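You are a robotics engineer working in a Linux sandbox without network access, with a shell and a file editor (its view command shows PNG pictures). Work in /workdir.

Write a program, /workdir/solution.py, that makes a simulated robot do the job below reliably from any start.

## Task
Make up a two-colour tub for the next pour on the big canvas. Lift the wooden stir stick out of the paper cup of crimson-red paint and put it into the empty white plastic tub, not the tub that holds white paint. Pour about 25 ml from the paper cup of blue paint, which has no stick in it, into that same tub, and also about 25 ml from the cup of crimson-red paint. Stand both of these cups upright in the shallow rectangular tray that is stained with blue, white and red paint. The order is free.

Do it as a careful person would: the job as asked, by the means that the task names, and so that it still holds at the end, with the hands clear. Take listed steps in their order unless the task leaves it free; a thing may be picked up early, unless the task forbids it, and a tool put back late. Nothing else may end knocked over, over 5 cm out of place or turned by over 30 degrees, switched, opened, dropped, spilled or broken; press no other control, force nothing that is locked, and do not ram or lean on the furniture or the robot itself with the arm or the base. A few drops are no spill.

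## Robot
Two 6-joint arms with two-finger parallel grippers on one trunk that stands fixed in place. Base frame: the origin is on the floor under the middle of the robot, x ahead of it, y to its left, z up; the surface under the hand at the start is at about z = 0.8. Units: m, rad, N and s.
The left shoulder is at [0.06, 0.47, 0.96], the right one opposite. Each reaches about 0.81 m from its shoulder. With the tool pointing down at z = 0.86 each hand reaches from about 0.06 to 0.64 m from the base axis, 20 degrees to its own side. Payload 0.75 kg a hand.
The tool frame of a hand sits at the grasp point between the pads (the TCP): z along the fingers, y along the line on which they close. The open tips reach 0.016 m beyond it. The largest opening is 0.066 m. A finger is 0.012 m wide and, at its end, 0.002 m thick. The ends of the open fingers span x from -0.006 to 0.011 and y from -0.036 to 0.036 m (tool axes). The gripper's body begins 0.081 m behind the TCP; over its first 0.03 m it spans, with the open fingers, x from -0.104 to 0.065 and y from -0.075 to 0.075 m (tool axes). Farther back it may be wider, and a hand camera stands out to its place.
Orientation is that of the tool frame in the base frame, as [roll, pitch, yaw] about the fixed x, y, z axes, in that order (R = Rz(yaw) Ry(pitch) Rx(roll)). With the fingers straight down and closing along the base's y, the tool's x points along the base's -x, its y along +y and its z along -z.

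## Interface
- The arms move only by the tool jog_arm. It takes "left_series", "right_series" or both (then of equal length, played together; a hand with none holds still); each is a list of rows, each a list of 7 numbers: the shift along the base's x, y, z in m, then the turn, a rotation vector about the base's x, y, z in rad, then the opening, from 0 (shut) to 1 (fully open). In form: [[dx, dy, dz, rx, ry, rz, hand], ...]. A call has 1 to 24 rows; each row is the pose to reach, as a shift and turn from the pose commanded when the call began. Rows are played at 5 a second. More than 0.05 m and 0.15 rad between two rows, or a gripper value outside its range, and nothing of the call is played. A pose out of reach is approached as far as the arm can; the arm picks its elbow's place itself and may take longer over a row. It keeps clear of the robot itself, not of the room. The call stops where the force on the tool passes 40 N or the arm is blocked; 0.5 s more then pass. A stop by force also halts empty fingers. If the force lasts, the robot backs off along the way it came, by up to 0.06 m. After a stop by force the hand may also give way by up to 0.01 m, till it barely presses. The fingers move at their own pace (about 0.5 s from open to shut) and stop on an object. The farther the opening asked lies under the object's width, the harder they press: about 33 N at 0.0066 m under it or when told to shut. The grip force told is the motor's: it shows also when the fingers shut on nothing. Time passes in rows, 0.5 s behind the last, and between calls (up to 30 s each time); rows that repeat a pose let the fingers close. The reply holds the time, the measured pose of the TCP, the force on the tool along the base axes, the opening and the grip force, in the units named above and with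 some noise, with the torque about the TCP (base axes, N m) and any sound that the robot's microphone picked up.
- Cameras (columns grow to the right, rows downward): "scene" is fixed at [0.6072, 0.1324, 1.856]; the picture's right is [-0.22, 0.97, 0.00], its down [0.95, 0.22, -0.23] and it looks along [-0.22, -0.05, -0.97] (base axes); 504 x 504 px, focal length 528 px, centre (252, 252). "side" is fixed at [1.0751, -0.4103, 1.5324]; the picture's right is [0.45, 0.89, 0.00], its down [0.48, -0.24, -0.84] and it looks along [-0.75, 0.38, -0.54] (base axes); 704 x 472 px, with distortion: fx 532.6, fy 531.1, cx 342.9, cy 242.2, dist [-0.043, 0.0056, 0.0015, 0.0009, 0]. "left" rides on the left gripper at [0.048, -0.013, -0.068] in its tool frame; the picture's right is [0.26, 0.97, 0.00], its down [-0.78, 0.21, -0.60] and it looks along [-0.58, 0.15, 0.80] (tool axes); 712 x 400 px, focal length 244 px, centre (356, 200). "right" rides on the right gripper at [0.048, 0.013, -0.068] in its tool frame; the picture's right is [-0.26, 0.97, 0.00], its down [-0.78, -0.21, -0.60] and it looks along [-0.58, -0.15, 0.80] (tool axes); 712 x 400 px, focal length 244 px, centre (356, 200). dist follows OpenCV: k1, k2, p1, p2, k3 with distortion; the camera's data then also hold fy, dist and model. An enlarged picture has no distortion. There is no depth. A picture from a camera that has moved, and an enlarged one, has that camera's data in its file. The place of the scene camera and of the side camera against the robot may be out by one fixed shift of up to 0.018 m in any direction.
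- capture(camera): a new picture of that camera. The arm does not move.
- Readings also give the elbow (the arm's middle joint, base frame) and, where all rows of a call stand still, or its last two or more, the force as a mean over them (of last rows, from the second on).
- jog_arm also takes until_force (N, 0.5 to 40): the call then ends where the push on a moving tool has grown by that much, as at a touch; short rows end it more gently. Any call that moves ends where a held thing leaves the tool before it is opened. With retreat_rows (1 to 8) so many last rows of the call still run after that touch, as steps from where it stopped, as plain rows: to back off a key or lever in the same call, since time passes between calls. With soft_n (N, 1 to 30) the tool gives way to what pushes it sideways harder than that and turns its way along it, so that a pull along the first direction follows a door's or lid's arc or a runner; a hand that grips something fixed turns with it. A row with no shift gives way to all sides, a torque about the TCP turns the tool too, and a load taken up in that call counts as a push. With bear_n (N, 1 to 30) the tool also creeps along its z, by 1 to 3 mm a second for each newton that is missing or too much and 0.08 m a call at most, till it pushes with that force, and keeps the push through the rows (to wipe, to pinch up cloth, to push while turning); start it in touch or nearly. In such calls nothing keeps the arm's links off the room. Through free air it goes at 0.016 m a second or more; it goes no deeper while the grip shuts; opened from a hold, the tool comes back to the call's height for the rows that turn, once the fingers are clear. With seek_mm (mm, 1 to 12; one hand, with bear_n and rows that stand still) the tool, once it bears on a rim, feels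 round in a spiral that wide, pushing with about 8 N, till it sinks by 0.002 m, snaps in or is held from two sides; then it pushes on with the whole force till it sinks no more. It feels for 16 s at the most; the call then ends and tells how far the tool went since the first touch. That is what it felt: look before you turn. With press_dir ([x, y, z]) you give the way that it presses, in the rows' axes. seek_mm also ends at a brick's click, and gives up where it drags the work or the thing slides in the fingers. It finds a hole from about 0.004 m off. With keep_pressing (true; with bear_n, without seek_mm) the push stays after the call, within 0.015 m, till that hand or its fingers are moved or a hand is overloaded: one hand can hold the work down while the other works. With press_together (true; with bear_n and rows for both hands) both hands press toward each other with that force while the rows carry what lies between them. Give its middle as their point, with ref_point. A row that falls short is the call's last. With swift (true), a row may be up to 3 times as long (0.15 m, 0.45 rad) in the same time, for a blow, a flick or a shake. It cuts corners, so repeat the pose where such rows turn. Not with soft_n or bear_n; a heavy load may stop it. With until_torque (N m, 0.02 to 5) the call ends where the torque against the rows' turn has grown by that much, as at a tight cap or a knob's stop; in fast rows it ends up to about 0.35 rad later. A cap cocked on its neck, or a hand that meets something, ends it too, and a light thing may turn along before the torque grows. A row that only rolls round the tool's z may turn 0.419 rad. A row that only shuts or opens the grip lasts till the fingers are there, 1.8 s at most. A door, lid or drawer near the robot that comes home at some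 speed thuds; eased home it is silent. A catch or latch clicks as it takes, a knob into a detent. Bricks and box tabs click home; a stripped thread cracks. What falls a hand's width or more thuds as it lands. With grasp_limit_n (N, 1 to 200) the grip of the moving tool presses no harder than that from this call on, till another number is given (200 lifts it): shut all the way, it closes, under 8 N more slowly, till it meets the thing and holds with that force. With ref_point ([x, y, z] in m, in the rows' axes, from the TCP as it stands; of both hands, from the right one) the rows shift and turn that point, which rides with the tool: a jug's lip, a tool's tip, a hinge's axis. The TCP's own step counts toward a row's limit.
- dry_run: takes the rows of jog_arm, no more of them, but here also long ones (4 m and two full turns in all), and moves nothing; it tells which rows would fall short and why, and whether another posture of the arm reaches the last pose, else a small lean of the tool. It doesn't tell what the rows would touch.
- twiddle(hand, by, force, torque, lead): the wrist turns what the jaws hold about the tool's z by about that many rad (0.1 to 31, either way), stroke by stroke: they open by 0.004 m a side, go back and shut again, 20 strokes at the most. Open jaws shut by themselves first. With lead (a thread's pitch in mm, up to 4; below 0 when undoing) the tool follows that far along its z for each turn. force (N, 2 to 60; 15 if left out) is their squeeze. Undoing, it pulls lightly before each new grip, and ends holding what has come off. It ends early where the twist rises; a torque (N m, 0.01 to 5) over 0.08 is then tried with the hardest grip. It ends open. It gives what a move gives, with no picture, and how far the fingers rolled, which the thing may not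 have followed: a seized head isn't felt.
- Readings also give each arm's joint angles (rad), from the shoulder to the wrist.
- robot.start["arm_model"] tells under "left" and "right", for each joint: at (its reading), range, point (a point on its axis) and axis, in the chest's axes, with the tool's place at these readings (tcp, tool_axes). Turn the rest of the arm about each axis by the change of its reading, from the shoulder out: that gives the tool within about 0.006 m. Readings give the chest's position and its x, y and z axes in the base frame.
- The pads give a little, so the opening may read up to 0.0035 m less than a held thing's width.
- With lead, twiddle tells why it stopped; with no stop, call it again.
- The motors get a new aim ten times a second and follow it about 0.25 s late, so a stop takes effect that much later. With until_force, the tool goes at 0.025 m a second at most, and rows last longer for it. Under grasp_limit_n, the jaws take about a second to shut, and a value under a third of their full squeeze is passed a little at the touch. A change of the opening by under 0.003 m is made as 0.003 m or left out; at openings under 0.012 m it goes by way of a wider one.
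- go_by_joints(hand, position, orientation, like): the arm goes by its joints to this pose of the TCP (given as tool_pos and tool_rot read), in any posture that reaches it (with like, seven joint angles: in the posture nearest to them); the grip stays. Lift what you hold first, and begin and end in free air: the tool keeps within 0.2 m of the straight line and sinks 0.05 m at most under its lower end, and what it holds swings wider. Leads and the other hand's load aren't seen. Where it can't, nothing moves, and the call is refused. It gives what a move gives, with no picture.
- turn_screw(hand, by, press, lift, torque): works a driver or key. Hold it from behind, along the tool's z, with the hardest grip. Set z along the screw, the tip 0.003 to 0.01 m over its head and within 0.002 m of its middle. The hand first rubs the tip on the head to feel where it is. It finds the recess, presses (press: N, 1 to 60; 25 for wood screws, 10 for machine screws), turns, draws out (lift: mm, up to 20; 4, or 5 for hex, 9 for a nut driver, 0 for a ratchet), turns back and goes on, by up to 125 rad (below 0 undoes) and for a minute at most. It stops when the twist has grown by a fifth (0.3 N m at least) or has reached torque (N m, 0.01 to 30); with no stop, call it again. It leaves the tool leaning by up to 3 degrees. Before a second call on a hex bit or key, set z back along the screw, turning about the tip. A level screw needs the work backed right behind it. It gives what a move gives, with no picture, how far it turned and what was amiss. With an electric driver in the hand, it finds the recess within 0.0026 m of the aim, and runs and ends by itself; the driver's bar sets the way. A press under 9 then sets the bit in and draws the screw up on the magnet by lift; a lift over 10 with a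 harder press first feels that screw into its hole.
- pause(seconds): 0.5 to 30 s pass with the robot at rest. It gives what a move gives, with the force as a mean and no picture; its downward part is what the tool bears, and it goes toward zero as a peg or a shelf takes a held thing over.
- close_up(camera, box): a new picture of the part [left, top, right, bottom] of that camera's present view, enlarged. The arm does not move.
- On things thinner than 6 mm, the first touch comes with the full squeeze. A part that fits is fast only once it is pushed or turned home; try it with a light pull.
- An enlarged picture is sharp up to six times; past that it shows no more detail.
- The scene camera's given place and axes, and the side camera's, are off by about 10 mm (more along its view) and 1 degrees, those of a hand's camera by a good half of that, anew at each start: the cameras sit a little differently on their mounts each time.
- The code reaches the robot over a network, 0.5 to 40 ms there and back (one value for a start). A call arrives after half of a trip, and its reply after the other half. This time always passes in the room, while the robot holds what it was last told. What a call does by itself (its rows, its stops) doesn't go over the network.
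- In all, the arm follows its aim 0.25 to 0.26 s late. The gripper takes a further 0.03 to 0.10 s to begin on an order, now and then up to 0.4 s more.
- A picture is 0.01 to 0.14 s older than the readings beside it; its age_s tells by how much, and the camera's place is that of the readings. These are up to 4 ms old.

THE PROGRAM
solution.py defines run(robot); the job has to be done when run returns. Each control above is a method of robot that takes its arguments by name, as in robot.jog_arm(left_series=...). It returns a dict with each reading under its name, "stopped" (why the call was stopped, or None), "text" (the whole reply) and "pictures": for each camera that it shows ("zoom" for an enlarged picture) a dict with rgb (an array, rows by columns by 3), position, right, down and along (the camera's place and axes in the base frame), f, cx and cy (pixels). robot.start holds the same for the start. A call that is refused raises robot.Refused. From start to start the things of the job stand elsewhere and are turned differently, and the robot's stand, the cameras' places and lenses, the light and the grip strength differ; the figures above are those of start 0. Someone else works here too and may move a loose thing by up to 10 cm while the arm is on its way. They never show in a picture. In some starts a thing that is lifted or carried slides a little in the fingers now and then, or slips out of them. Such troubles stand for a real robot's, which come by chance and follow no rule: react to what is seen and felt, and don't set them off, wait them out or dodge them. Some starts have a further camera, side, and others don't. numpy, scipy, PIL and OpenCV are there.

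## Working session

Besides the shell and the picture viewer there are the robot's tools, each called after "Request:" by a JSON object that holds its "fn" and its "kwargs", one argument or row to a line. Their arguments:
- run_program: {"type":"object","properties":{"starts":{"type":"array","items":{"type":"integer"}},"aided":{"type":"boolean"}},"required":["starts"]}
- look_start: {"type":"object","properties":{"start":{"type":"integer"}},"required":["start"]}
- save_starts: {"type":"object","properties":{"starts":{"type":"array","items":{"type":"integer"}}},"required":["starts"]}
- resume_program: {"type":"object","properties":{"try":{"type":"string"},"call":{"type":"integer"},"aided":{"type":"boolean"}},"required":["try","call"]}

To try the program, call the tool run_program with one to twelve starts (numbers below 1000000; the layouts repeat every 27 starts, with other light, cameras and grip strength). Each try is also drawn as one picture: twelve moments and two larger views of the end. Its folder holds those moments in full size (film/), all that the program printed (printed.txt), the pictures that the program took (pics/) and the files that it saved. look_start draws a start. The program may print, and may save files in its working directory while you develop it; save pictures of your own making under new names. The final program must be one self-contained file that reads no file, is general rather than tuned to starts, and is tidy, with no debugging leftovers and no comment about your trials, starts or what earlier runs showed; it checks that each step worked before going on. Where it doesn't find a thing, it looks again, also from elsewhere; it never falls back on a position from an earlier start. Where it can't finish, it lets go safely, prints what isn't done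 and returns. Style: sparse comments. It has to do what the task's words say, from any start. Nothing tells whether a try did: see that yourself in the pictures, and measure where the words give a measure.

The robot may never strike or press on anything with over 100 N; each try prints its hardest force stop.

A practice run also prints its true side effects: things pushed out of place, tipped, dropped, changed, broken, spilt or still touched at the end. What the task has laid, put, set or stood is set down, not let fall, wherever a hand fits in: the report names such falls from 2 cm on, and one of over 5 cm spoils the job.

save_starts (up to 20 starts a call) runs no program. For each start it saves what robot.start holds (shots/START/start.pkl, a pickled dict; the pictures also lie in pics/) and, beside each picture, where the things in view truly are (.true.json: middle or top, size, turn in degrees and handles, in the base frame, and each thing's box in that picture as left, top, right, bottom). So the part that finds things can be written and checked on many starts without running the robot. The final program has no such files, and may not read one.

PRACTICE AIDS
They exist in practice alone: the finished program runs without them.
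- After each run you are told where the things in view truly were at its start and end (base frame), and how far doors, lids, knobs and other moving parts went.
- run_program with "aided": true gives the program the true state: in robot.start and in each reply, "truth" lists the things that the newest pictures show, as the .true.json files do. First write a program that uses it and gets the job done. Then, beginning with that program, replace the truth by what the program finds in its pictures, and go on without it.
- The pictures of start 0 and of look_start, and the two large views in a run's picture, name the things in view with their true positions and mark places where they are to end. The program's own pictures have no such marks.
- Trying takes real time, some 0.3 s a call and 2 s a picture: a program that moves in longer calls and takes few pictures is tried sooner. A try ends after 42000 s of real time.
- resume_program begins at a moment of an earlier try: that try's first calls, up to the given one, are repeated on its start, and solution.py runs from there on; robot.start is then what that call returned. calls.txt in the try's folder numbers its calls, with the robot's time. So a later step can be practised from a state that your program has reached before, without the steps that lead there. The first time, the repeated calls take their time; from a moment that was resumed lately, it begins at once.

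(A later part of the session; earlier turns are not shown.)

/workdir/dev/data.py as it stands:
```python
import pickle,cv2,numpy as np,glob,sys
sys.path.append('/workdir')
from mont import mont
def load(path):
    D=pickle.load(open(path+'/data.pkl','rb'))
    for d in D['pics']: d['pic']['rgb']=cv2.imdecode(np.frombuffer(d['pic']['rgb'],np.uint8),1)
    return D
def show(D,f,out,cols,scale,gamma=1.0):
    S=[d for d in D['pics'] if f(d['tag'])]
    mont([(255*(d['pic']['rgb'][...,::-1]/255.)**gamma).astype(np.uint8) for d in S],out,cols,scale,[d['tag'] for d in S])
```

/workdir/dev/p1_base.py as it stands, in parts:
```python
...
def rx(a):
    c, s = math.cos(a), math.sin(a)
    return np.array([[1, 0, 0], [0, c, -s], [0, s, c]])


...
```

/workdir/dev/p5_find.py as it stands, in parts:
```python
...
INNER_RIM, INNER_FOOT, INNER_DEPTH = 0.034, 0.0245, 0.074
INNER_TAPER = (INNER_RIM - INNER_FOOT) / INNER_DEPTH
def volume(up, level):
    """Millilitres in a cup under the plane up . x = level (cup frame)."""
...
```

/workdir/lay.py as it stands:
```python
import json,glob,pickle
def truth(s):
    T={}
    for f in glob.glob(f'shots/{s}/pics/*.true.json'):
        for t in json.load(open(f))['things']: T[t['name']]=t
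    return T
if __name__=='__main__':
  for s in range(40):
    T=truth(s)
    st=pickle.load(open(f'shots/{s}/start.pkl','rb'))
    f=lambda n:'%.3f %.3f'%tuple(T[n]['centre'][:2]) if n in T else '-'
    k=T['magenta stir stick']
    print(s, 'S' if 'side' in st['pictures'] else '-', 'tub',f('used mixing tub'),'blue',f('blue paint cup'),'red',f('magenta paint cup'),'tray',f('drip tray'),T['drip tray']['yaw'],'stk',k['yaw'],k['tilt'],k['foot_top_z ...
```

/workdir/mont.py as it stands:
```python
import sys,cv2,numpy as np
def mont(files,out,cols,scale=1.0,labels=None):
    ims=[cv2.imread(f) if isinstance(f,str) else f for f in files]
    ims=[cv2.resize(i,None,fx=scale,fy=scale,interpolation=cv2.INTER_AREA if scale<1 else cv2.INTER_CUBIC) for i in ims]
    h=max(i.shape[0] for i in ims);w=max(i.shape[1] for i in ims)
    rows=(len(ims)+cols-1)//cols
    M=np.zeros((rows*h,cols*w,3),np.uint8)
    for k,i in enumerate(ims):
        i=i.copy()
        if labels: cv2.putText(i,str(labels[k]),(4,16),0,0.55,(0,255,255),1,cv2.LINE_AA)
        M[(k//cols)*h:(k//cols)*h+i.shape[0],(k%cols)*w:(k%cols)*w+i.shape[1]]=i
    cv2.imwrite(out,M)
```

```bash
cd /workdir; cat dev/p4_view.py dev/p5_find.py
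```

```text
# ---------------------------------------------------------------- pictures

def camera_pose(picture):
    R = np.array([picture["right"], picture["down"], picture["along"]]).T
    return Pose(np.array(picture["position"]), Rotation.from_matrix(R).as_matrix())


class View:
    """A white-balanced picture, the pose of its camera, and by what angle that pose may be off."""

    def __init__(self, picture, pose=None):
        self.pose = pose or camera_pose(picture)
        self.f = np.array([picture["f"], picture.get("fy") or picture["f"]])
        self.centre = np.array([picture["cx"], picture["cy"]]) - 0.5
        rgb = picture["rgb"].astype(np.float32)
        if picture.get("dist") is not None:
            K = np.array([[self.f[0], 0, self.centre[0]], [0, self.f[1], self.centre[1]], [0, 0, 1]])
            rgb = cv2.undistort(rgb, K, np.array(picture["dist"], float))
        grey = rgb.min(2)
        bright = rgb[::3, ::3][grey[::3, ::3] >= np.median(grey)] + 1
        cast = np.median(bright / bright.mean(1, keepdims=True), axis=0)
        self.rgb = rgb / (cast * np.percentile(bright.mean(1), 75)).astype(np.float32)
        self.clear = np.ones(grey.shape, np.float32)
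        self.doubt = 0.035

    def project(self, points):
        local = (np.asarray(points, np.float32) - self.pose.p.astype(np.float32)) @ self.pose.R.astype(np.float32)
        return (local[..., :2] / np.maximum(local[..., 2:], 0.005) * self.f + self.centre).astype(np.float32)

    def onto(self, pixels, z):
        """Where the rays through these pixels meet the height z."""
        flat = (np.asarray(pixels) - self.centre) / self.f
        rays = np.concatenate([flat, np.ones_like(flat[..., :1])], -1) @ self.pose.R.T
        return self.pose.p + rays * (z - self.pose.p[2]) / rays[..., 2:]

    def scale(self, point):
        """Pixels per metre at this point."""
        return self.f[0] / max((point - self.pose.p) @ self.pose.R[:, 2], 0.01)

    def box(self, points):
        """The part of the picture that holds these points."""
        pixels, size = self.project(points), self.clear.shape[::-1]
        low = np.clip(pixels.min(0) - 6, 0, np.subtract(size, 40))
        return [int(v) for v in (*low, *np.clip(pixels.max(0) + 6, low + 40, size))]

    def at(self, image, points):
        return lookup(image, self.project(points))

    def smooth(self, blur):
        return cv2.GaussianBlur(self.rgb, (0, 0), blur)

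    def colour(self, name, blur=0.8):
        """From 0 to 1: how much each pixel looks like the named stuff."""
        r, g, b = cv2.split(self.smooth(blur))
        if name == "red":
            like = ramp((r - np.maximum(1.3 * g, b)) / (r + 0.03), 0.25, 0.5)
        elif name == "blue":
            like = ramp((b - np.maximum(1.3 * r, g)) / (b + 0.03), 0.25, 0.45)
        elif name == "stain":
            like = ramp((b - r) / (b + 0.1), 0.25, 0.45)
        elif name == "violet":
            like = ramp((np.minimum(r, b) - g) / (b + 0.2), 0.05, 0.15)
        elif name == "wood":
            like = ramp((g - b) / (r + 0.1), 0.1, 0.2) * ramp((r - g) / (r + 0.1), 0.02, 0.08)
        else:
            like = ramp(g, 0.5, 0.3)
        return like * self.clear

    def outline(self, points):
        return cv2.convexHull(np.clip(self.project(points), -5000, 5000).astype(np.int32))

    def without(self, *bodies):
        """The view with whatever these sets of points cover blanked out."""
        view = copy.copy(self)
        view.clear = self.clear.copy()
        for points in bodies:
            if np.all((points - self.pose.p) @ self.pose.R[:, 2] > 0):
                cv2.fillConvexPoly(view.clear, self.outline(points), 0)
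        return view

    def edges(self, blur, faint):
        """Each pixel's edge direction as a doubled angle, of length 1 for a clear edge."""
        log = np.log(self.smooth(blur) + 0.15)
        gx, gy = (cv2.Sobel(log, -1, *order, scale=blur / 8) for order in ((1, 0), (0, 1)))
        xx, yy, xy = (gx * gx).mean(2), (gy * gy).mean(2), (gx * gy).mean(2)
        weight = self.clear / (xx + yy + faint ** 2)
        return np.dstack([(yy - xx) * weight, -2 * xy * weight])


def ramp(value, zero, one):
    return np.clip((value - zero) / (one - zero), 0, 1)


def lookup(image, pixels):
    return cv2.remap(image, pixels.astype(np.float32), None, cv2.INTER_LINEAR)


def tangents(pixels):
    t = np.gradient(pixels, axis=-2)
    return t / (np.linalg.norm(t, axis=-1, keepdims=True) + 1e-9)


def normals(pixels):
    return tangents(pixels)[..., ::-1] * [1, -1]


def traced(edges, pixels):
    """How well the picture's edges run along each curve, point by point."""
    t, e = tangents(pixels), lookup(edges, pixels)
    return e[..., 0] * (t[..., 0] ** 2 - t[..., 1] ** 2) + e[..., 1] * 2 * t[..., 0] * t[..., 1]


def search(score, middle, span, first=3000, rounds=7):
    """The parameters within middle ± span that score best, and their score."""
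    random = np.random.default_rng(0)
    low, high = np.subtract(middle, span), np.add(middle, span)
    pool = np.vstack([middle, random.uniform(low, high, (first, len(low)))])
    values = np.concatenate([score(part) for part in np.array_split(pool, first // 4000 + 1)])
    step = np.array(span) * first ** (-1 / len(low)) * 2
    for _ in range(rounds):
        order = np.argsort(-values)[:30]
        pool, values = pool[order], values[order]
        mixed = pool[random.integers(30, size=(3, 500))]
        fresh = mixed[0] + 0.5 * (mixed[1] - mixed[2]) * random.random((500, 1))
        fresh = np.clip(fresh + random.normal(size=fresh.shape) * step * random.random((500, 1)), low, high)
        pool, values = np.vstack([pool, fresh]), np.concatenate([values, score(fresh)])
        step = step * 0.7
    return pool[values.argmax()], float(values.max())


# ---------------------------------------------------------------- the hand cameras

def finger_outlines(width, back=0.9):
    """Outer edge, tip and inner edge of each finger in the tool frame, running clockwise in the picture."""
    tip = np.array([[0.0088, 0.002, 0.016], [0.0088, 0, 0.016], [-0.001, 0, 0.016]]) + [0, width / 2, 0]
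    outer, inner = np.array([0.0061, 0.0129, -0.03]), np.array([-0.0108, 0.0029, -0.03])
    edges = [np.linspace(tip[0] + outer * back, tip[0] + outer * 0.1, 12),
             np.linspace(tip[1], tip[2], 8)[1:-1],
             np.linspace(tip[2] + inner * 0.1, tip[2] + inner * back, 12)]
    return [edge * [1, -1, 1] for edge in edges] + [edge[::-1] for edge in edges[::-1]]


def find_mount(picture, tool, width):
    """Where the hand camera really sits in the tool frame, from where it sees the fingers."""
    view = View(picture, tool.inv() @ camera_pose(picture))
    light = view.smooth(1.0).max(2)

    def contrast(image, shifts, gap):
        steps = []
        for edge in finger_outlines(width):
            pixels = view.project(edge - shifts[:, None])
            out = normals(pixels) * gap
            steps.append(lookup(image, pixels + out) - lookup(image, pixels - out))
        return np.hstack(steps)

    log = np.log(light + 0.1)
    shift, quality = search(lambda s: np.tanh(contrast(log, s, 3) / 0.6).mean(1), np.zeros(3), [0.024] * 3, 12000)
    shift, _ = search(lambda s: np.sqrt(np.maximum(contrast(light, s, 0.7), 0)).mean(1), shift, [0.005] * 3, 1000)
    return view.pose.shifted(shift), quality


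def hand_view(picture, mount, width):
    """The hand camera's view in the tool frame, with the fingers blanked out."""
    view = View(picture, mount)
    edges = [view.project(edge).astype(np.int32) for edge in finger_outlines(width, 1.6)]
    rgb = view.smooth(2.0)
    hidden = ((rgb.max(2) < 0.3) & (rgb.max(2) < 1.4 * rgb.min(2) + 0.02)).astype(np.uint8)
    hidden[:max(0, min(edges[1][0, 1], edges[4][-1, 1]))] = 0
    for finger in (edges[:3], edges[3:]):
        cv2.fillPoly(hidden, [np.vstack(finger)], 1)
    view.clear -= cv2.dilate(hidden, np.ones((9, 9), np.uint8))
    return view

# ---------------------------------------------------------------- finding things

DISC = np.vstack([circle(n) * r for n, r in ((4, 0.2), (8, 0.5), (12, 0.75))])


def bead_score(view, vessel, rims_of, guess, blur=0.8):
    """Scores rims by both edges of their bead, which is brighter than the wall inside it."""
    light, content = np.sqrt(view.smooth(blur).mean(2)), view.colour(vessel.content, blur)
    rim = rims_of(guess[None])[0]
    shown = view.at(view.clear, rim[None])[0] > 0.9
    half = np.array([view.scale(point) for point in rim[shown]])[:, None] * vessel.bead / 2

    def score(guesses):
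        pixels = view.project(rims_of(guesses))
        out, pixels = normals(pixels)[:, shown], pixels[:, shown]
        outer, inner = (lookup(light, pixels + out * (edge + blur)) - lookup(light, pixels + out * (edge - blur))
                        for edge in (half, -half))
        bare = 1 - 0.5 * lookup(content, pixels - out * (half + 3))
        return ((np.sqrt(np.abs(outer) + 0.002) + np.sqrt(np.maximum(inner, 0) + 0.002)) * bare).mean(1)

    return score


def find_rim(view, vessel, near, span):
    """The middle of a standing vessel's rim within span of near, and how sure that is (0 to 1)."""
    scale = view.scale(near)
    blur = max(1.0, 0.0012 * scale)
    edges, content = view.edges(blur, 0.012), view.colour(vessel.content)
    ring = circle(40)[::-1] * (vessel.radius - vessel.bead / 2)
    distance = norm(near - view.pose.p)
    cell, depth = blur / scale * 1.2, 0.005 + view.doubt * distance
    # From aside the tub's floor does not show; no other tub can stand so near its place.
    known = vessel is TUB and np.max(span) < 0.04

    def middles(guesses):
        flat = near + guesses * [1, 1, 0]
        return (flat + (flat - view.pose.p) * guesses[:, 2:] / distance)[:, None]

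    def likeness(guesses):
        middle = middles(guesses)
        pixels = view.project(middle + ring)
        shown = np.maximum(lookup(view.clear, pixels).mean(1), 0.6)
        disc = view.project(middle + DISC * vessel.radius)
        inside = lookup(content, disc).mean(1) / np.maximum(lookup(view.clear, disc).mean(1), 0.5)
        white = 1 - lookup(content, pixels).mean(1) / shown
        return (traced(edges, pixels).mean(1) / shown * ramp(inside + known, -0.01, 0.15) * ramp(white, 0.4, 0.75)
                - 0.06 * (guesses[:, 2] / depth) ** 2)

    count = np.prod(np.broadcast_to(span, 2) * 2 / cell) * max(1, depth * vessel.radius / distance / cell)
    guess, sure = search(likeness, np.zeros(3), [*np.broadcast_to(span, 2), depth], int(min(count, 90000)) + 2000)
    if sure > 0.3:
        fine = circle(120)[::-1] * (vessel.radius - vessel.bead / 2)
        score = bead_score(view, vessel, lambda guesses: middles(guesses) + fine, guess)
        guess, _ = search(lambda guesses: score(guesses) - 0.01 * (guesses[:, 2] / depth) ** 2,
                          guess, [2 * cell, 2 * cell, depth], 1500)
    return middles(guess[None])[0, 0], sure


def tub_is_at(view, rim):
    """Whether the tub's dark floor, ringed by its white wall, shows under this rim."""
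    floor = at_height(rim, TABLE + 0.005)
    shade = view.colour("shade")
    inside = np.vstack([circle(n) * r for n, r in ((8, 0.012), (16, 0.024), (32, 0.036))])
    wall = circle(48) * 0.049 + UP * 0.01

    def score(guesses):
        middles = floor + np.pad(guesses, ((0, 0), (0, 1)))[:, None]
        dark = [view.at(shade, middles + points).mean(1) / np.maximum(view.at(view.clear, middles + points).mean(1), 0.2)
                for points in (inside, wall)]
        return dark[0] - dark[1] - (guesses ** 2).sum(1) / 0.15 ** 2

    shift, sure = search(score, np.zeros(2), [0.05, 0.05], 1500, 4)
    DBG.log("floor", shift, round(sure, 2))  #D
    return sure > 0.25 and norm(shift) < 0.025


def find_held(view, cup, hold, roll=0.15):
    """The hold that the picture shows; the view is in the tool frame and hold is the expected one.

    The pads fix the cup's roll against them, so once known it need not be sought again.
    """
    expected = hold.inv()
    pinch = at_height(hold.p, 0)

    def changes(guesses):
        R = Rotation.from_rotvec(guesses[:, 3:] @ np.eye(3)[:2]).as_matrix()
        return guesses[:, :3] + pinch - R @ pinch, R

    def rims_of(guesses, count=120):
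        p, R = changes(guesses)
        return expected.apply(p[:, None] + circle(count)[::-1] * (cup.radius - cup.bead / 2) @ R.transpose(0, 2, 1))

    def strain(guesses):
        return ((guesses / [0.03, 0.006, 0.03, 0.25, 1.2]) ** 2).sum(1)

    edges, paint = view.edges(view.scale(expected.p) * 0.0009, 0.012), view.colour(cup.content)

    def likeness(guesses):
        pixels = view.project(rims_of(guesses, 60))
        shown = np.maximum(lookup(view.clear, pixels).mean(1), 0.45)
        return (traced(edges, pixels) - lookup(paint, pixels)).mean(1) / shown - 0.2 * strain(guesses)

    guess, sure = search(likeness, np.zeros(5), [0.016, 0.004, 0.016, roll, 0.5], 16000, 12)
    for blur, span in ((1.5, 1.0), (0.8, 0.4)):
        score = bead_score(view, cup, rims_of, guess, blur)
        guess, _ = search(lambda g: score(g) - 0.03 * strain(g), guess,
                          np.array([0.003, 0.002, 0.005, roll / 2, 0.12]) * span, 2000, 14)
    p, R = changes(guess[None])
    return (expected @ Pose(p[0], R[0])).inv(), sure


def stick_score(view, frames_of, ended=True):
    """Scores stick poses by wood inside their clean half and none round it."""
    along = np.array([0.004, 0.008, 0.015, 0.025, 0.035, 0.045, 0.055, 0.07])
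    wood = view.colour("wood")

    def score(guesses):
        tops, R = frames_of(guesses)

        def pixels(points):
            return view.project(tops[:, None] + points @ R.transpose(0, 2, 1))

        inside = pixels(lattice((-0.004, 0, 0.004), [0], along))
        ends = pixels(lattice([0], [0], (-0.002, -0.004, -0.006)))
        beside = []
        for side in (-1, 1):
            edge, middle = (pixels(lattice([side * x], [0], along[1:])) for x in (STICK_WIDTH / 2, 0))
            out = normals(edge)
            out *= np.sign((out * (edge - middle)).sum(-1, keepdims=True) + side * 1e-6)
            beside.append(edge + out * (1 + 0.001 * view.scale(tops[0])))
        shown = np.maximum(lookup(view.clear, inside).mean(1), 0.6)
        return (lookup(wood, inside).mean(1) / shown - 0.4 * ended * lookup(wood, ends).mean(1)
                - 0.6 * lookup(wood, np.hstack(beside)).mean(1))

    return score


def find_leaning(view, vessel, rim):
    """The pose of the stick that leans in a vessel (origin at its clean end), or None."""
    def frames_of(guesses):
        toward, tilt, ahead, aside = guesses.T
        c, s, tilt = np.cos(toward), np.sin(toward), tilt + vessel.lean
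        ahead = ahead - vessel.floor + STICK_LENGTH * np.cos(tilt)
        rise = 0.005 - vessel.height + STICK_LENGTH * np.sin(tilt)
        return rim + np.stack([c * ahead - s * aside, s * ahead + c * aside, rise], 1), stick_axes(toward, tilt)

    score = stick_score(view, frames_of)
    guess, sure = search(lambda g: score(g) - ((g[:, 1:] / [0.5, 0.03, 0.03]) ** 2).sum(1),
                         np.zeros(4), [3.3, 0.15, 0.006, 0.01], 8000, 10)
    tops, R = frames_of(guess[None])
    DBG.log("leaning", vessel.name, tops[0], np.degrees(guess[0]).round(), round(sure, 2))  #D
    return Pose(tops[0], R[0]) if sure > 0.6 else None


def stick_in_hand(view, hold):
    """Whether the stick shows between the fingers; the view is in the tool frame."""
    stick = hold.inv()

    def frames_of(guesses):
        R = Rotation.from_rotvec(guesses[:, :3]).as_matrix() @ stick.R
        return R[..., 2] * 0.025 + guesses[:, 3:], R

    _, sure = search(stick_score(view, frames_of, False), np.zeros(6), [0.08, 0.4, 0.08, 0.008, 0.003, 0.005], 3000)
    DBG.log("in hand", round(sure, 2))  #D
    return sure > 0.5


def rectangle(size, count, part=0.9):
    """The four sides of a level rectangle."""
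    corners = np.array([[1, 1, 0], [-1, 1, 0], [-1, -1, 0], [1, -1, 0]]) * [size[0] / 2, size[1] / 2, 0]
    along = np.linspace(1 - part, 1 + part, count)[:, None] / 2
    return np.array([a + (b - a) * along for a, b in zip(corners, np.roll(corners, -1, 0))])


def laid(points, near, guesses):
    """The points turned about z by each guess's last number and shifted from near by the rest."""
    x, y, z = points.reshape(-1, 3).T
    c, s = np.cos(guesses[:, 3:]), np.sin(guesses[:, 3:])
    return np.stack([c * x - s * y, s * x + c * y, z + 0 * c], -1) + (near + guesses[:, :3])[:, None]


def sides_traced(view, edges, sides, near, guesses):
    """How well edges run along the visible part of each side, and how much of it is visible."""
    pixels = view.project(laid(sides, near, guesses)).reshape(len(guesses), 4, -1, 2)
    found = [traced(edges, pixels[:, k]).mean(1) for k in range(4)]
    shown = [lookup(view.clear, pixels[:, k]).mean(1) for k in range(4)]
    return np.array(found), np.array(shown)


def find_tray(view, near, span):
    """The middle of the tray's rim, the heading of its long side, and how sure that is."""
    stain, scale = view.colour("stain"), view.scale(near)
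    floor = lattice(np.linspace(-0.08, 0.08, 7), np.linspace(-0.05, 0.05, 5), [TRAY_FLOOR - TRAY.height])
    around = rectangle(np.add(TRAY_SIZE, 0.03), 6) - UP * TRAY.height / 2
    rim = rectangle(np.subtract(TRAY_SIZE, 0.002), 12)

    def share(points, guesses):
        pixels = view.project(laid(points, near, guesses))
        return lookup(stain, pixels).mean(1) / np.maximum(lookup(view.clear, pixels).mean(1), 0.4)

    def scorer(blur):
        edges = view.edges(blur, 0.06)

        def score(guesses):
            found, shown = sides_traced(view, edges, rim, near, guesses)
            return (found.mean(0) / np.maximum(shown.mean(0), 0.6) * ramp(share(floor, guesses), 0, 0.25)
                    * ramp(share(around, guesses), 0.35, 0.05))
        return score

    span = np.broadcast_to(span, 2)
    guess, _ = search(scorer(0.004 * scale), np.zeros(4), [*span, 0.002, math.pi / 2],
                      int(np.prod(span) * 8e5) + 4000, 10)
    guess, sure = search(scorer(max(1.0, 0.0015 * scale)), guess, [0.015, 0.015, 0.015, 0.12], 4000, 10)
    return near + guess[:3], guess[3], sure


def find(view, thing, near, span):
    """The pose of a standing thing's rim within span of near, or None."""
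    if thing is TRAY:
        # A wrong fit may borrow two of the tray's sides, so the best fit far around has to be the near one.
        middle, yaw, sure = find_tray(view, near, np.maximum(span, 0.13))
        found = sure > 0.5 and np.all(np.abs(middle - near)[:2] < np.add(span, 0.005))
    else:
        (middle, sure), yaw = find_rim(view, thing, near, span), 0.0
        found = sure > 0.65
    DBG.log("find", thing.name, middle, round(sure, 2), found)  #D
    return Pose(middle, rz(yaw)) if found else None


def find_canvas(view, beside):
    """The big canvas, which is whiter or gaudier than the table and covers none of the points beside it."""
    near = np.array([0.85, -0.1, TABLE + CANVAS_HEIGHT])
    rows, columns = np.nonzero(view.colour("violet") > 0.5)
    painted = view.onto(np.stack([columns, rows], 1), near[2])[::len(rows) // 150 + 1] if len(rows) else near[None]
    rgb = view.smooth(0.8)
    showy = np.log(rgb.max(2) + 0.1) + 3 * (rgb.max(2) - rgb.min(2))

    def covers(guesses, points, margin):
        d, c, s = points - near - guesses[:, None, :3], np.cos(guesses[:, 3:]), np.sin(guesses[:, 3:])
        return ((np.abs(d[..., 0] * c + d[..., 1] * s) < CANVAS_SIZE[0] / 2 + margin)
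                & (np.abs(d[..., 1] * c - d[..., 0] * s) < CANVAS_SIZE[1] / 2 + margin))

    def scorer(gap):
        inner, outer = (rectangle(np.add(CANVAS_SIZE, 2 * margin), 40, 0.97) for margin in (-gap, gap))

        def score(guesses):
            a, b = (view.project(laid(sides, near, guesses)) for sides in (inner, outer))
            shown = lookup(view.clear, a) * lookup(view.clear, b) > 0.99
            steps = (ramp(lookup(showy, a) - lookup(showy, b), 0.02, 0.08) - 0.3) * shown
            covered = ramp(covers(guesses, painted, 0.01).mean(1), 0.3, 0.8)
            return 4 * steps.mean(1) + covered - 1 - covers(guesses, np.array(beside), 0.02).any(1)
        return score

    guess, _ = search(scorer(0.008), [0, 0, 0, math.pi / 2], [0.15, 0.25, 0.002, 0.15], 30000, 10)
    guess, _ = search(scorer(0.004), guess, [0.012, 0.012, 0.002, 0.03], 2000)
    return Solid(near + guess[:3], near[2], 0.0, (CANVAS_SIZE[0] / 2, CANVAS_SIZE[1] / 2), guess[3])


# ---------------------------------------------------------------- the paint in a cup

INNER_RIM, INNER_FOOT, INNER_DEPTH = 0.034, 0.0245, 0.074
INNER_TAPER = (INNER_RIM - INNER_FOOT) / INNER_DEPTH


def volume(up, level):
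    """Millilitres in a cup under the plane up . x = level (cup frame)."""
    depth = (np.arange(300) + 0.5) / 300 * INNER_DEPTH
    radius = INNER_RIM - INNER_TAPER * depth
    cut = np.clip((level + up[2] * depth) / max(norm(up[:2]), 1e-6) / radius, -1, 1)
    area = radius ** 2 * (np.arccos(-cut) + cut * np.sqrt(1 - cut ** 2))
    return float(area.mean() * INNER_DEPTH * 1e6)


def brim_tilt(millilitres):
    """The tilt at which so much paint reaches the lip."""
    return brentq(lambda tilt: volume(rx(tilt)[:, 2], -INNER_RIM * math.sin(tilt))
                  - np.clip(millilitres, 10, 180), 0.01, 1.5)


def find_paint(view, cup, up):
    """The paint's plane in a tilted cup, from its edge on the lip's side; the view is in the cup's frame."""
    turns = heading(-up) - np.linspace(-1.2, 1.2, 81)
    ring = np.stack([np.cos(turns), np.sin(turns), 0 * turns], 1)
    rgb = view.smooth(view.f[0] / 400)
    pale = np.log(rgb[..., 1 if cup is RED else 0] / (rgb.max(2) + 0.02) + 0.25)
    paint = view.colour(cup.content)

    def planes(guesses):
        ups = Rotation.from_rotvec(guesses[:, 1:] * UP).apply(up)
        return ups, guesses[:, 0] * (up[2] - INNER_TAPER * norm(up[:2])) - INNER_RIM * norm(up[:2])

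    def score(guesses):
        ups, levels = planes(guesses)
        side = ups @ ring.T
        z = (levels[:, None] - INNER_RIM * side) / np.maximum(ups[:, 2:] + INNER_TAPER * side, 0.05)
        pixels = view.project(ring * (INNER_RIM + INNER_TAPER * z)[..., None] + z[..., None] * UP)
        out = normals(pixels) * view.f[0] / 250
        step = np.clip(lookup(pale, pixels + out) - lookup(pale, pixels - out), -0.2, 0.8)
        usable = (z < -0.001) * lookup(view.clear, pixels) * lookup(paint, pixels - 2 * out)
        weight = np.cos(turns - turns[40]) ** 2
        return (step * usable) @ weight / weight.sum() - 0.1 * guesses[:, 1] ** 2

    guess, sure = search(score, [-0.022, 0.0], [0.022, 0.25], 3000, 8)
    ups, levels = planes(guess[None])
    return ups[0], float(levels[0]), sure
```

```bash
cd /workdir; cat dev/p6_room.py dev/dbg.py dev/tail.py dev/x_spill.py dev/tab.py dev/t_level.py dev/sum.sh
```

```text
# ---------------------------------------------------------------- the table

STANDING = (TUB, RED, BLUE, TRAY)
WORK_AREA = np.array([0.53, 0.05, TABLE]), (0.28, 0.42)
CLUTTER = Solid(np.zeros(3), TABLE + 0.022, 2.0)


def looking_down(arm, place):
    return tool_frame(bearing(arm, place) - arm.side * 0.6, 1.1, math.pi)


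class Room:
    """Where the things stand, as last seen: for each the pose of its rim."""

    def __init__(self, robot):
        self.robot = robot
        self.shift = np.zeros(3)
        self.at = {}
        self.stick_in = RED
        self.overview = self.canvas = None

    def view(self, camera="scene", around=None):
        if around is None:
            reply = self.robot.capture(camera=camera)
        else:
            box = View(self.robot.start["pictures"][camera]).box(around - self.shift)
            reply = self.robot.close_up(camera=camera, box=box)
        DBG.pic(DBG.tag + " " + camera, reply)  #D
        view = View(next(iter(reply["pictures"].values())))
        if camera == "scene":
            view.pose = view.pose.shifted(self.shift)
        return view

    def close_up(self, thing, size):
        return self.view(around=self.at[thing].p + lattice((-size, size), (-size, size), (-0.05, 0.05)))

    def rim(self, thing, margin=0.0):
        if thing is TRAY:
            return self.at[thing].apply(rectangle(np.add(TRAY_SIZE, 2 * margin), 8).reshape(-1, 3))
        return self.at[thing].apply(circle(24) * (thing.radius + margin))

    def find(self, view, thing, near, span):
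        if thing is TRAY:
            view = view.without(*(np.vstack([self.rim(other, 0.006), self.rim(other, -0.005) - UP * other.height])
                                  for other in self.at if other is not TRAY))
        pose = find(view, thing, at_height(near, TABLE + thing.height), span)
        if pose and thing in CUPS and TUB in self.at:
            tub = self.at[TUB].p
            if norm(view.onto(view.project(pose.p), tub[2]) - tub) < TUB.radius - 0.02:
                return None
        return pose

    def seek(self, view, thing, near, span):
        """Look for a thing, and note its place if it shows."""
        pose = self.find(view, thing, near, span)
        if pose:
            self.at[thing] = Pose(view.onto(view.project(pose.p), TABLE + thing.height), pose.R)
        return pose

    def find_stick(self):
        """The pose of the stick, if it leans in the crimson cup or in the tub."""
        for vessel in sorted((RED, TUB), key=lambda vessel: vessel is not self.stick_in):
            view = self.close_up(vessel, 0.085)
            stick = self.seek(view, vessel, self.at[vessel].p, 0.015) and find_leaning(view, vessel, self.at[vessel].p)
            if stick:
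                self.stick_in = vessel
                return stick
        return None

    def survey(self, arms=()):
        """Find everything: from above, and what is hidden there from the side or from these arms' hands."""
        self.overview = self.view()
        missing = [thing for thing in STANDING if thing not in (arm.load for arm in arms)
                   and not self.seek(self.overview, thing, *WORK_AREA)]
        if missing and "side" in self.robot.start["pictures"]:
            view = self.view("side")
            missing = [thing for thing in missing if not self.seek(view, thing, *WORK_AREA)]
        for arm in arms if missing and not any(arm.load for arm in arms) else ():
            places = [self.at[thing].p for thing in missing if thing in self.at]
            for place in places + list(lattice((0.38, 0.52, 0.66), arm.side * np.array([0.26, 0.08]), [TABLE + 0.06])):
                pose = plan_look(arm, looking_down(arm, place), place + circle(12) * 0.06, [CLUTTER], (0,), 0.04)[1]
                if missing and pose:
                    arm.go(pose)
                    view = arm.view()
                    missing = [thing for thing in missing if not self.seek(view, thing, place, 0.14)]
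            arm.park()
        if missing:
            raise Trouble("cannot find the " + " or the ".join(thing.name for thing in missing))
        if self.canvas is None:
            self.canvas = find_canvas(self.overview, [pose.p for pose in self.at.values()])
        DBG.survey(self)  #D

    def calibrate(self, arm):
        """Match what the hand sees with what the scene camera sees: the hand's twist, that camera's shift."""
        seen = []
        for count, turn in enumerate((0.3, 0.7, 1.1, 0.1, 0.5, 0.9)):
            if count >= 3 and len(seen) >= 6:
                break
            arm.go(plan_overlook(arm, turn, [self.rim(thing, 0.03) for thing in STANDING]))
            view = arm.view()
            view.doubt = 0.12
            for thing, known in self.at.items():
                span = 0.03 + 0.16 * norm(known.p - view.pose.p)
                found = shown(view, self.rim(thing), self.solids(thing)) > 0.8 and self.find(view, thing, known.p, span)
                if found:
                    seen.append((arm.reading, arm.pose.inv().apply(found.p), known.p))
        if len(seen) < 2:
            raise Trouble("the hand camera does not show what the scene camera shows")
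        freedom = [0.04, 0.04, 0.15] + [0.001 if self.shift.any() else 0.05] * 2

        def misfit(x):
            gaps = []
            for reading, local, known in seen:
                gap, ray = local - rot(-x[:3]) @ reading.inv().apply(known + [*x[3:], 0]), unit(local - arm.mount.p)
                gaps.append((gap - 0.6 * ray * (gap @ ray)) / 0.005)
            return np.concatenate([*gaps, x / freedom])

        x = least_squares(misfit, np.zeros(5), loss="soft_l1", x_scale=0.01).x
        x = least_squares(misfit, x, loss="cauchy", x_scale=0.01).x
        DBG.log("calibrated", np.degrees(x[:3]), x[3:], (misfit(x)[:-5].reshape(-1, 3) * 5).round().astype(int).tolist())  #D
        arm.twist = x[:3]
        self.shift += [*x[3:], 0]
        self.canvas.centre[:2] += x[3:]

    def solids(self, *but):
        solids = [self.canvas]
        for thing in (RED, BLUE, TUB):
            if thing in but:
                continue
            radius, height = thing.radius, thing.height
            if thing is self.stick_in:
                radius = STICK_LENGTH * math.cos(thing.lean) - thing.floor
                height = STICK_LENGTH * math.sin(thing.lean) + 0.005
            solids.append(Solid(self.at[thing].p, TABLE + height, radius))
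        return solids

    def in_tray(self, cup):
        inside = np.abs(self.at[TRAY].inv().apply(self.at[cup].p))[:2]
        return bool(np.all(inside < np.array(TRAY_SIZE) / 2 - CUP_FOOT + 0.002))

    def slot(self, arm, cup):
        """The roomiest place for a cup in the tray's own frame; the first cup takes the far end."""
        tray, other = self.at[TRAY], BLUE if cup is RED else RED
        places = lattice(np.linspace(-0.06, 0.06, 25), np.linspace(-0.02, 0.02, 11), [0])
        places[:, 2] = TRAY_FLOOR + CUP_HEIGHT - TRAY.height - 0.001
        neighbour = tray.inv().apply(self.at[other].p) if self.in_tray(other) else -places
        walls = (np.array(TRAY_SIZE) / 2 - 0.004 - CUP_FOOT - np.abs(places[:, :2])).min(1)
        gap = np.linalg.norm((places - neighbour)[:, :2], axis=1) - 2 * CUP_RIM
        far = np.linalg.norm(tray.apply(places) - arm.kin.shoulder, axis=1)
        return places[np.argmax(np.minimum(walls, gap) + 0.01 * far)]

    def vacant(self, cup):
        """Places for the rim's middle where the cup would have bare table all round."""
        rgb = self.overview.smooth(0.8)
        relief = cv2.morphologyEx(np.log(rgb.mean(2) + 0.05), cv2.MORPH_GRADIENT, np.ones((3, 3), np.uint8))
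        bare = ((rgb.max(2) < 1.25 * rgb.min(2)) & (rgb.min(2) > 0.4) & (relief < 0.2)).astype(np.float32)
        cv2.fillConvexPoly(bare, self.overview.outline(self.at[cup].p + CUP_POINTS * [1.25, 1.25, 1]), 1)
        places = lattice(np.arange(0.3, 0.7, 0.015), np.arange(-0.3, 0.45, 0.015), [TABLE])
        foot = np.vstack([circle(int(r * 1200) + 1) * r for r in np.arange(0, 0.045, 0.005)])
        free = self.overview.at(bare, places[:, None] + foot).mean(1) > 0.985
        for solid in self.solids(cup):
            free &= solid.distance(places) > CUP_RIM + 0.025
        free &= (np.abs(self.at[TRAY].inv().apply(places)[:, :2]) > np.array(TRAY_SIZE) / 2 + 0.045).any(1)
        return places[free] + UP * CUP_HEIGHT


import pickle
class DBG:
    pics=[]; truth={}; t=0; held=None; tag=''; extras=True
    NAMES={'crimson cup':'magenta paint cup','blue cup':'blue paint cup','empty tub':'used mixing tub','tray':'drip tray'}
    @classmethod
    def note(c,reply):
        c.t=reply.get('t',c.t)
        for t in reply.get('truth',[]) or []:
            o=c.truth.get(t['name'])
            if o and t['name']!=c.held and 'upturned' not in t['name'] and np.linalg.norm(np.array(o['centre'])-t['centre'])>0.008: c.log('MOVED',t['name'],o['centre'],o['yaw'],'->',t['centre'],t['yaw'],t.get('tilt'),c.tag)
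            c.truth[t['name']]=t
    @classmethod
    def reply(c,arm,reply):
        c.note(reply)
        extra=[l for l in reply['text'].split('\n') if not l.startswith(('left_','right_','chest','t:','left joints','right joints'))]
        if extra and hasattr(arm,'aim'): c.log('REPLY',extra)
    @classmethod
    def miss(c,arm,goal):
        d=(arm.pose.p-goal.p)*1000
        if norm(d)>4: c.log('miss',d.round(1),c.tag)
    @classmethod
    def log(c,*a):
        np.set_printoptions(suppress=True,linewidth=220,precision=3)
        with open('log.txt','a') as f: print('%6.1f'%c.t,*[round(x,3) if isinstance(x,float) else x for x in a],file=f)
    @classmethod
    def survey(c,room):
        c.log('survey',*['%s %s'%(k.name,(v.p[:2]-(c.truth[c.NAMES[k.name]]['centre'][:2] if c.NAMES[k.name] in c.truth else 0)).round(3)) for k,v in room.at.items()])
    @classmethod
    def true(c,arm):
        t=c.truth.get(c.NAMES[arm.load.name]); return (t['centre'],t.get('tilt')) if t else ''
    @classmethod
    def hold(c,arm,hold,sure):
        c.log('hold',c.tag,'w',arm.width,'sure',sure,'dp',((hold.p-arm.hold.p)*1000).round(1),'dr',np.degrees(rotvec(arm.hold.R@hold.R.T)).round(1),c.true(arm))
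        if c.pics: c.pics[-1]['hold']=(hold.p,hold.R)
    @classmethod
    def placed(c,arm): c.log('placed',(arm.pose@arm.hold.inv()).p,c.true(arm))
    @classmethod
    def drain(c,p,tilt): c.log('drain',np.degrees([tilt,math.acos(p.up()[2]),heading(p.up())]),c.true(p.arm))
    @classmethod
    def drained(c,p):
        if c.extras:
            t=c.tag; c.tag='drained'; p.arm.view(); c.tag=t
    @classmethod
    def pic(c,tag,reply,arm=None,**more):
        c.note(reply)
        name,p=next(iter(reply['pictures'].items())); p=dict(p)
        p['rgb']=cv2.imencode('.png',p['rgb'])[1].tobytes()
        d=dict(tag=tag,zoom=name=='zoom',pic=p,t=c.t,truth=dict(c.truth),**more)
        if arm: d.update(hand=arm.hand,p=arm.reading.p,R=arm.reading.R,q=arm.q,width=arm.width,twist=arm.twist.copy(),load=arm.load and arm.load.name,hold0=arm.hold and (arm.hold.p,arm.hold.R),mnt=(arm.mount.p,arm.mount.R))
        c.pics.append(d)
    @classmethod
    def save(c,robot):
        pickle.dump(dict(pics=c.pics,start=dict(robot.start)),open('data.pkl','wb'))

_run=run
def run(robot):
    try: _run(robot)
    finally: DBG.save(robot)

def run(robot):
    job=Job(robot); job.advance(); arm=job.arm; room=job.room; cup=BLUE
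    arm.park(); room.survey(job.arms)
    try:
        score,(hold,az)=plan_pinch(arm,room.at[cup].p,room.solids(cup),POUR_PITCHES)
        job.pick(arm,cup,hold,az)
        tray=room.at[TRAY].p
        opts=[]
        for p in lattice((.36,.40,.44),np.arange(0.0,.4,.04),[.89]):
            if norm((p-room.at[TUB].p)[:2])>.125 and norm((p-tray)[:2])>.13:
                s,a=plan_pour(arm,p,room.solids(cup)); opts.append((min(s,.7)-norm(p-room.at[TUB].p),(p,a)))
        s,(p,a)=best(opts); p=at_height(p,.908)
        pr=Pourer(job,arm,p,a); DBG.tag='pour blue cup'
        job.carry(arm,pr.pose(0).shifted(UP*.02)); job.carry(arm,pr.pose(0))
        left=pr.measure(); poured=-FILM
        for k in range(3):
            total=left+poured; left=pr.drain(total-DOSE); poured=total-left; print('own %.1f left %.1f'%(poured,left))
            if poured>ENOUGH: break
        pr.tilt_to(0); arm.wait(30); print('again %.1f'%pr.measure(left))
    finally: DBG.save(robot)
from ds import *
rows=[]
for r,d,v in hand_pics('runs/013_* runs/023_* runs/024_*',lambda t:t.startswith('pour')):
    if not d['zoom'] or 'hold' not in d: continue
    hold=Pose(*d['hold']); v.pose=hold@d['mount']; up=hold.R@d['tool'].R.T@UP; cup=RED if 'crim' in d['load'] else BLUE
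    if up[2]>math.cos(.25): continue
    T=d['truth']['blue paint cup' if cup is BLUE else 'magenta paint cup']
    u,level,s=find_paint(v,cup,up); th=math.acos(u[2]); z0=(level+INNER_RIM*math.sin(th))/(u[2]-INNER_TAPER*math.sin(th))
    rows.append(dict(run=r[5:],t=d['t'],cup=cup.content,tilt=np.degrees(th),true=T['tilt'],z0=z0,sure=s,V=volume(u,level),roll=np.degrees(math.asin(hold.R[2,1])),pitch=np.degrees(math.asin(-hold.R[2,2])),depth=pinch_depth(hold),w=d['width'],twist=np.degrees(d['twist']),y=hold.p[1],q=d['q'],head=np.degrees(heading(u))))
pickle.dump(rows,open('dev/rows.pkl','wb'))
from ds import *
# independent check of the doses: level in the tub from scene close-ups
def level(v,truth):
    c=at_height(truth['used mixing tub']['centre'],.908)
    rim,sure=find_rim(v,TUB,c,0.035)
    p=v.onto(v.project(rim),.908)
    fine=circle(160)[::-1]*(TUB.radius-TUB.bead/2)
    sc=bead_score(v,TUB,lambda g:(p+g*[1,1,0])[:,None]+fine*(1+g[:,2:,None]),np.zeros(3))
    g,_=search(sc,np.zeros(3),[.001,.001,.05],3000,10); p=p+g*[1,1,0]; k=1+g[2]
    far=heading(p-v.pose.p); turns=far+np.linspace(-1.3,1.3,90); ring=np.stack([np.cos(turns),np.sin(turns),0*turns],1)
    L=np.log(v.smooth(1.0)[...,1]+.05); zs=np.arange(-.11,-.08,.0001); S=[]
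    for z in zs:
        px=v.project(p+k*(ring*(0.0525+z*0.101)+UP*z))[None]; n=normals(px)
        S.append(np.sort(np.abs(lookup(L,px+n)-lookup(L,px-n))[0])[20:].mean())
    z=zs[np.argmax(S)]
    return z,k,v.project(p+k*(ring*(0.0525+z*0.101)+UP*z)),v.project(p+fine*k)
if __name__=='__main__':
  ims=[]; last=None
  for r,d,v in hand_pics(sys.argv[1],lambda t:t.startswith('stick scene')):
    if not d['zoom'] or norm(v.project(at_height(d['truth']['used mixing tub']['centre'],.908))-np.array(v.clear.shape[::-1])/2)>170: continue
    z,k,px,rim=level(v,d['truth'])
    if r!=last: z0=z; print(); print(r,open(r+'/printed.txt').read().replace('\n','|')[:150]); last=r
    vol=lambda z:math.pi*((0.0525+z*.101)**3-(0.0525+z0*.101)**3)/3/.101*1e6
    print('  t%.0f z%.1f %.1fml'%(d['t'],z*1000,vol(z)*-.1065/z0*1.02),end='')
    im=canvas_of(v); draw(im,px[::4],dots=True); draw(im,rim[::4],dots=True); ims.append(cv2.resize(im,(300,300)))
  print(); mont(ims,'m1.png',5,1)
#!/bin/bash
# sum.sh 'runs/023_*'
for r in $@; do echo "== $r $(tr '\n' '|' < $r/printed.txt | sed 's/ cup//g; s/ ml poured//g' | cut -c1-400)"; grep -E " paint \[| drain \[| trust | hold (shut|lifted|spot|stand)|MOVED|relay|REPLY" $r/log.txt | python -c "
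import sys,re
o=''
for l in sys.stdin:
    n=[float(x) for x in re.findall(r'-?\d+\.?\d*',l)]
    if 'MOVED' in l or 'REPLY' in l: o+=' <'+l.strip()[:130]+'>'
    elif 'relay' in l: o+=' relay'
    elif ' hold shut' in l: o+='\n  %d w%.0f'%(n[0],n[1]*1000)
    elif ' hold ' in l:
        if max(map(abs,n[3:6]))>4 or max(map(abs,n[6:9]))>6: o+=' {%s dp%s dr%s}'%(l.split()[2],n[3:6],n[6:8])
    elif ' trust ' in l: o+=' d%.0f/%.0f°'%(n[1],n[3])
    elif ' paint [' in l: o+=' [t%.0f b%.1f V%.0f s%.2f]'%(n[2],n[4],n[5],n[6])
    else: o+=' D%.1f/true%d'%(n[2],n[-1])
print(o[1:])"; done
```

```bash
cd /workdir; cat > dev/a.py <<'E'
from env import *
import pickle
rows=pickle.load(open('dev/rows.pkl','rb'))
def V(th,z0):
    th=math.radians(th); u=rx(th)[:,2]
    return volume(u,z0*(u[2]-INNER_TAPER*math.sin(th))-INNER_RIM*math.sin(th))
last=None
for r in rows:
    k=(r['run'],r['cup'])
    if k!=last: print('\n%s %s p%.0f d%.0f y%.0f:'%(r['run'],r['cup'][0],r['pitch'],r['depth']*1e3,r['y']*1e3),end='')
    last=k
    print(' [%.0f e%+.0f r%.0f V%.0f/%.0f]'%(r['tilt'],r['true']-r['tilt'],r['roll'],r['V'],V(r['true'],r['z0'])),end='')
E
python dev/a.py; cat dev/env.py dev/ds.py dev/ed.py
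```

```text
013_start0 b p71 d24 y-30: [21 e-0 r-4 V70/70] [46 e+0 r-4 V63/63] [55 e-1 r-4 V36/37]
013_start0 r p63 d21 y-30: [21 e+1 r-7 V71/70] [45 e+1 r-7 V70/68] [53 e+0 r-7 V42/41]
013_start10 b p34 d38 y-31: [24 e+17 r-7 V86/54] [41 e+14 r-7 V56/28] [50 e+11 r-7 V47/24] [22 e+5 r-4 V61/53] [48 e+5 r-4 V54/43] [58 e+3 r-4 V24/19]
013_start10 r p62 d17 y-30: [22 e+1 r-5 V85/83] [41 e+2 r-5 V86/82] [48 e+0 r-5 V62/62]
013_start11 b p63 d20 y-30: [22 e+2 r-4 V55/52] [50 e+2 r-5 V56/50] [58 e+1 r-5 V24/22]
013_start11 r p61 d21 y-30: [21 e+1 r-6 V101/100] [36 e+0 r-6 V96/96] [45 e-1 r-6 V64/65]
013_start12 b p73 d22 y-30: [22 e+2 r-3 V66/63] [47 e+2 r-3 V70/64] [53 e+1 r-3 V38/36]
013_start12 r p73 d20 y-30: [23 e+2 r-3 V68/66] [47 e+2 r-3 V76/70] [51 e+1 r-3 V45/42]
013_start13 b p62 d21 y-29: [22 e-2 r-7 V75/78] [44 e-1 r-7 V72/76] [52 e-1 r-7 V43/45]
013_start13 r p61 d21 y-29: [22 e+0 r-6 V100/100] [36 e-0 r-6 V99/100] [44 e-1 r-6 V60/63]
013_start5 b p63 d19 y-30: [22 e+3 r-5 V72/67] [45 e+3 r-5 V76/67] [51 e+3 r-5 V40/34]
013_start5 r p65 d27 y-30: [22 e+1 r-2 V82/81] [43 e-0 r-2 V73/73] [52 e+1 r-2 V40/39]
013_start8 b p61 d19 y-29: [21 e+3 r-5 V71/67] [45 e+3 r-5 V71/65] [52 e+1 r-5 V34/32]
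013_start9 b p70 d27 y-29: [23 e-2 r-7 V61/64] [48 e-2 r-7 V53/58] [58 e-2 r-7 V28/32]
013_start9 r p62 d18 y-31: [22 e-2 r-7 V95/98] [38 e-2 r-7 V89/94] [47 e-3 r-7 V60/69]
023_start10 b p72 d29 y-29: [21 e+2 r-5 V55/53] [50 e+2 r-5 V54/49] [58 e+1 r-5 V29/27]
023_start10 r p66 d24 y-29: [22 e-1 r-6 V77/79] [44 e-1 r-6 V75/78] [51 e-2 r-6 V55/61] [51 e-2 r-6 V50/54]
023_start12 b p77 d33 y-28: [22 e+0 r-6 V61/61] [48 e-1 r-6 V56/59] [57 e+0 r-5 V33/32] [56 e+2 r-4 V28/25]
023_start12 r p69 d24 y-29: [22 e-1 r-3 V72/73] [45 e-3 r-3 V66/74] [55 e-3 r-3 V42/49] [55 e-3 r-3 V41/48]
023_start2 b p74 d30 y-29: [21 e+1 r-6 V77/77] [44 e+0 r-6 V72/71] [52 e+0 r-6 V47/47]
023_start2 r p67 d27 y-29: [22 e-1 r-5 V92/93] [39 e-1 r-5 V89/91] [47 e-1 r-5 V75/78] [47 e-3 r-5 V64/71]
023_start6 b p77 d33 y-29: [22 e-5 r-1 V49/55] [52 e-4 r-1 V41/50] [64 e-4 r-1 V16/23]
023_start6 r p69 d26 y-29: [22 e-3 r-1 V94/98] [39 e-3 r-1 V88/95] [50 e-5 r-3 V59/72]
023_start8 b p75 d30 y-29: [22 e+1 r-6 V73/70] [45 e+1 r-6 V73/70] [51 e+2 r-5 V58/51] [22 e+2 r-6 V58/55] [50 e+1 r-6 V57/54] [22 e+2 r-5 V47/44] [53 e+2 r-5 V49/43] [55 e+2 r-5 V34/30]
023_start8 r p67 d21 y-29: [22 e+3 r-4 V102/97] [36 e+3 r-4 V100/93] [43 e+3 r-4 V70/64]
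024_start14 b p72 d24 y-29: [21 e+3 r-5 V63/59] [48 e+3 r-5 V68/59] [54 e+3 r-6 V40/33] [54 e+3 r-6 V39/33]
024_start15 b p77 d28 y-29: [23 e+1 r-3 V62/60] [48 e+1 r-3 V63/61] [55 e+2 r-2 V40/34] [55 e+2 r-2 V29/26] [59 e+1 r-2 V29/26]
024_start16 b p74 d30 y-29: [21 e+1 r-5 V66/65] [47 e+1 r-5 V66/64] [54 e+1 r-5 V39/37] [54 e+1 r-5 V38/37]
024_start22 b p77 d36 y-27: [21 e-7 r-3 V56/66] [50 e-7 r-3 V42/57] [64 e-7 r-3 V35/55] [67 e-10 r-2 V24/52]
024_start39 b p72 d35 y-27: [21 e-2 r-7 V74/77] [45 e-4 r-7 V61/70] [56 e-4 r-7 V39/49] [56 e-6 r-6 V36/50] [55 e-5 r-6 V36/49]
024_start8 b p76 d28 y-29: [21 e+2 r-5 V71/68] [45 e+1 r-5 V71/70] [48 e+5 r-1 V51/40] [54 e+4 r-2 V33/26] [56 e+4 r-2 V31/24]import sys,pickle,glob,time; sys.path+=['/workdir','/workdir/dev']
from lay import truth
from mont import mont
from data import load,show
class _D:
    tag=''; verbose=False
    def log(s,*a):
        if s.verbose: print(*a)
    def __getattr__(s,n): return lambda *a,**k:None
DBG=_D()
import os
for f in sorted(glob.glob('/workdir/dev/p[1-9]_*.py')): exec(compile(open(f).read(),f,'exec'))
np.set_printoptions(suppress=True,precision=2,linewidth=220)
def start(s): return pickle.load(open(f'/workdir/shots/{s}/start.pkl','rb'))
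def toolpose(st,h): return Pose(np.array(st[h+'_tool_pos']),Rotation.from_euler('xyz',st[h+'_tool_rot']).as_matrix())
def canvas_of(view,k=1,gamma=0.7):
    im=(np.clip(view.rgb/1.3,0,1)**gamma*255).astype(np.uint8)[...,::-1]
    return cv2.resize(im,None,fx=k,fy=k,interpolation=cv2.INTER_CUBIC) if k!=1 else im.copy()
def draw(im,px,col=(0,255,0),k=1,dots=False):
    px=(np.asarray(px)+0.5)*k-0.5
    if dots:
        for p in px.reshape(-1,2): cv2.circle(im,tuple((np.clip(p,-3000,3000)*16).astype(int).tolist()),16,col,-1,cv2.LINE_AA,4)
    else: cv2.polylines(im,[(np.clip(px,-3000,3000)*16).astype(np.int32)],False,col,1,cv2.LINE_AA,4)
from env import *
def hand_pics(pattern,f):
    """yield run,d,view"""
    for r in sorted(sum([glob.glob(p) for p in pattern.split()],[])):
        if not os.path.exists(r+'/data.pkl'): continue
        D=load(r); st=D['start']; M={}
        for d in D['pics']:
            if not f(d['tag']): continue
            if 'hand' not in d: yield r,d,View(d['pic']); continue
            h=d['hand']
            if 'mnt' in d: M[h]=Pose(*d['mnt'])
            if h not in M: M[h]=find_mount(st['pictures'][h],toolpose(st,h),st[h+'_gripper_width'])[0]
            d['mount']=M[h]; d['tool']=Pose(d['p'],d['R']@rot(d['twist']))
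            v=hand_view(d['pic'],M[h],d['width']); v.pose=d['tool']@M[h]
            if d.get('load') in('crimson cup','blue cup') and not d['zoom']:
                cv2.fillConvexPoly(v.clear,v.outline((d['tool']@Pose(*d['hold0']).inv()).apply(CUP_POINTS*[1.08,1.08,1])),0)
            yield r,d,v
RUNS='runs/009_* runs/010_*'
def sub(f,a,b):
    p='/workdir/dev/'+f; s=open(p).read(); assert s.count(a)==1,(f,s.count(a),a); open(p,'w').write(s.replace(a,b))
def between(f,a,b,new):
    p='/workdir/dev/'+f; s=open(p).read(); i=s.index(a); j=s.index(b,i) if b else len(s); open(p,'w').write(s[:i]+new+s[j:])
```

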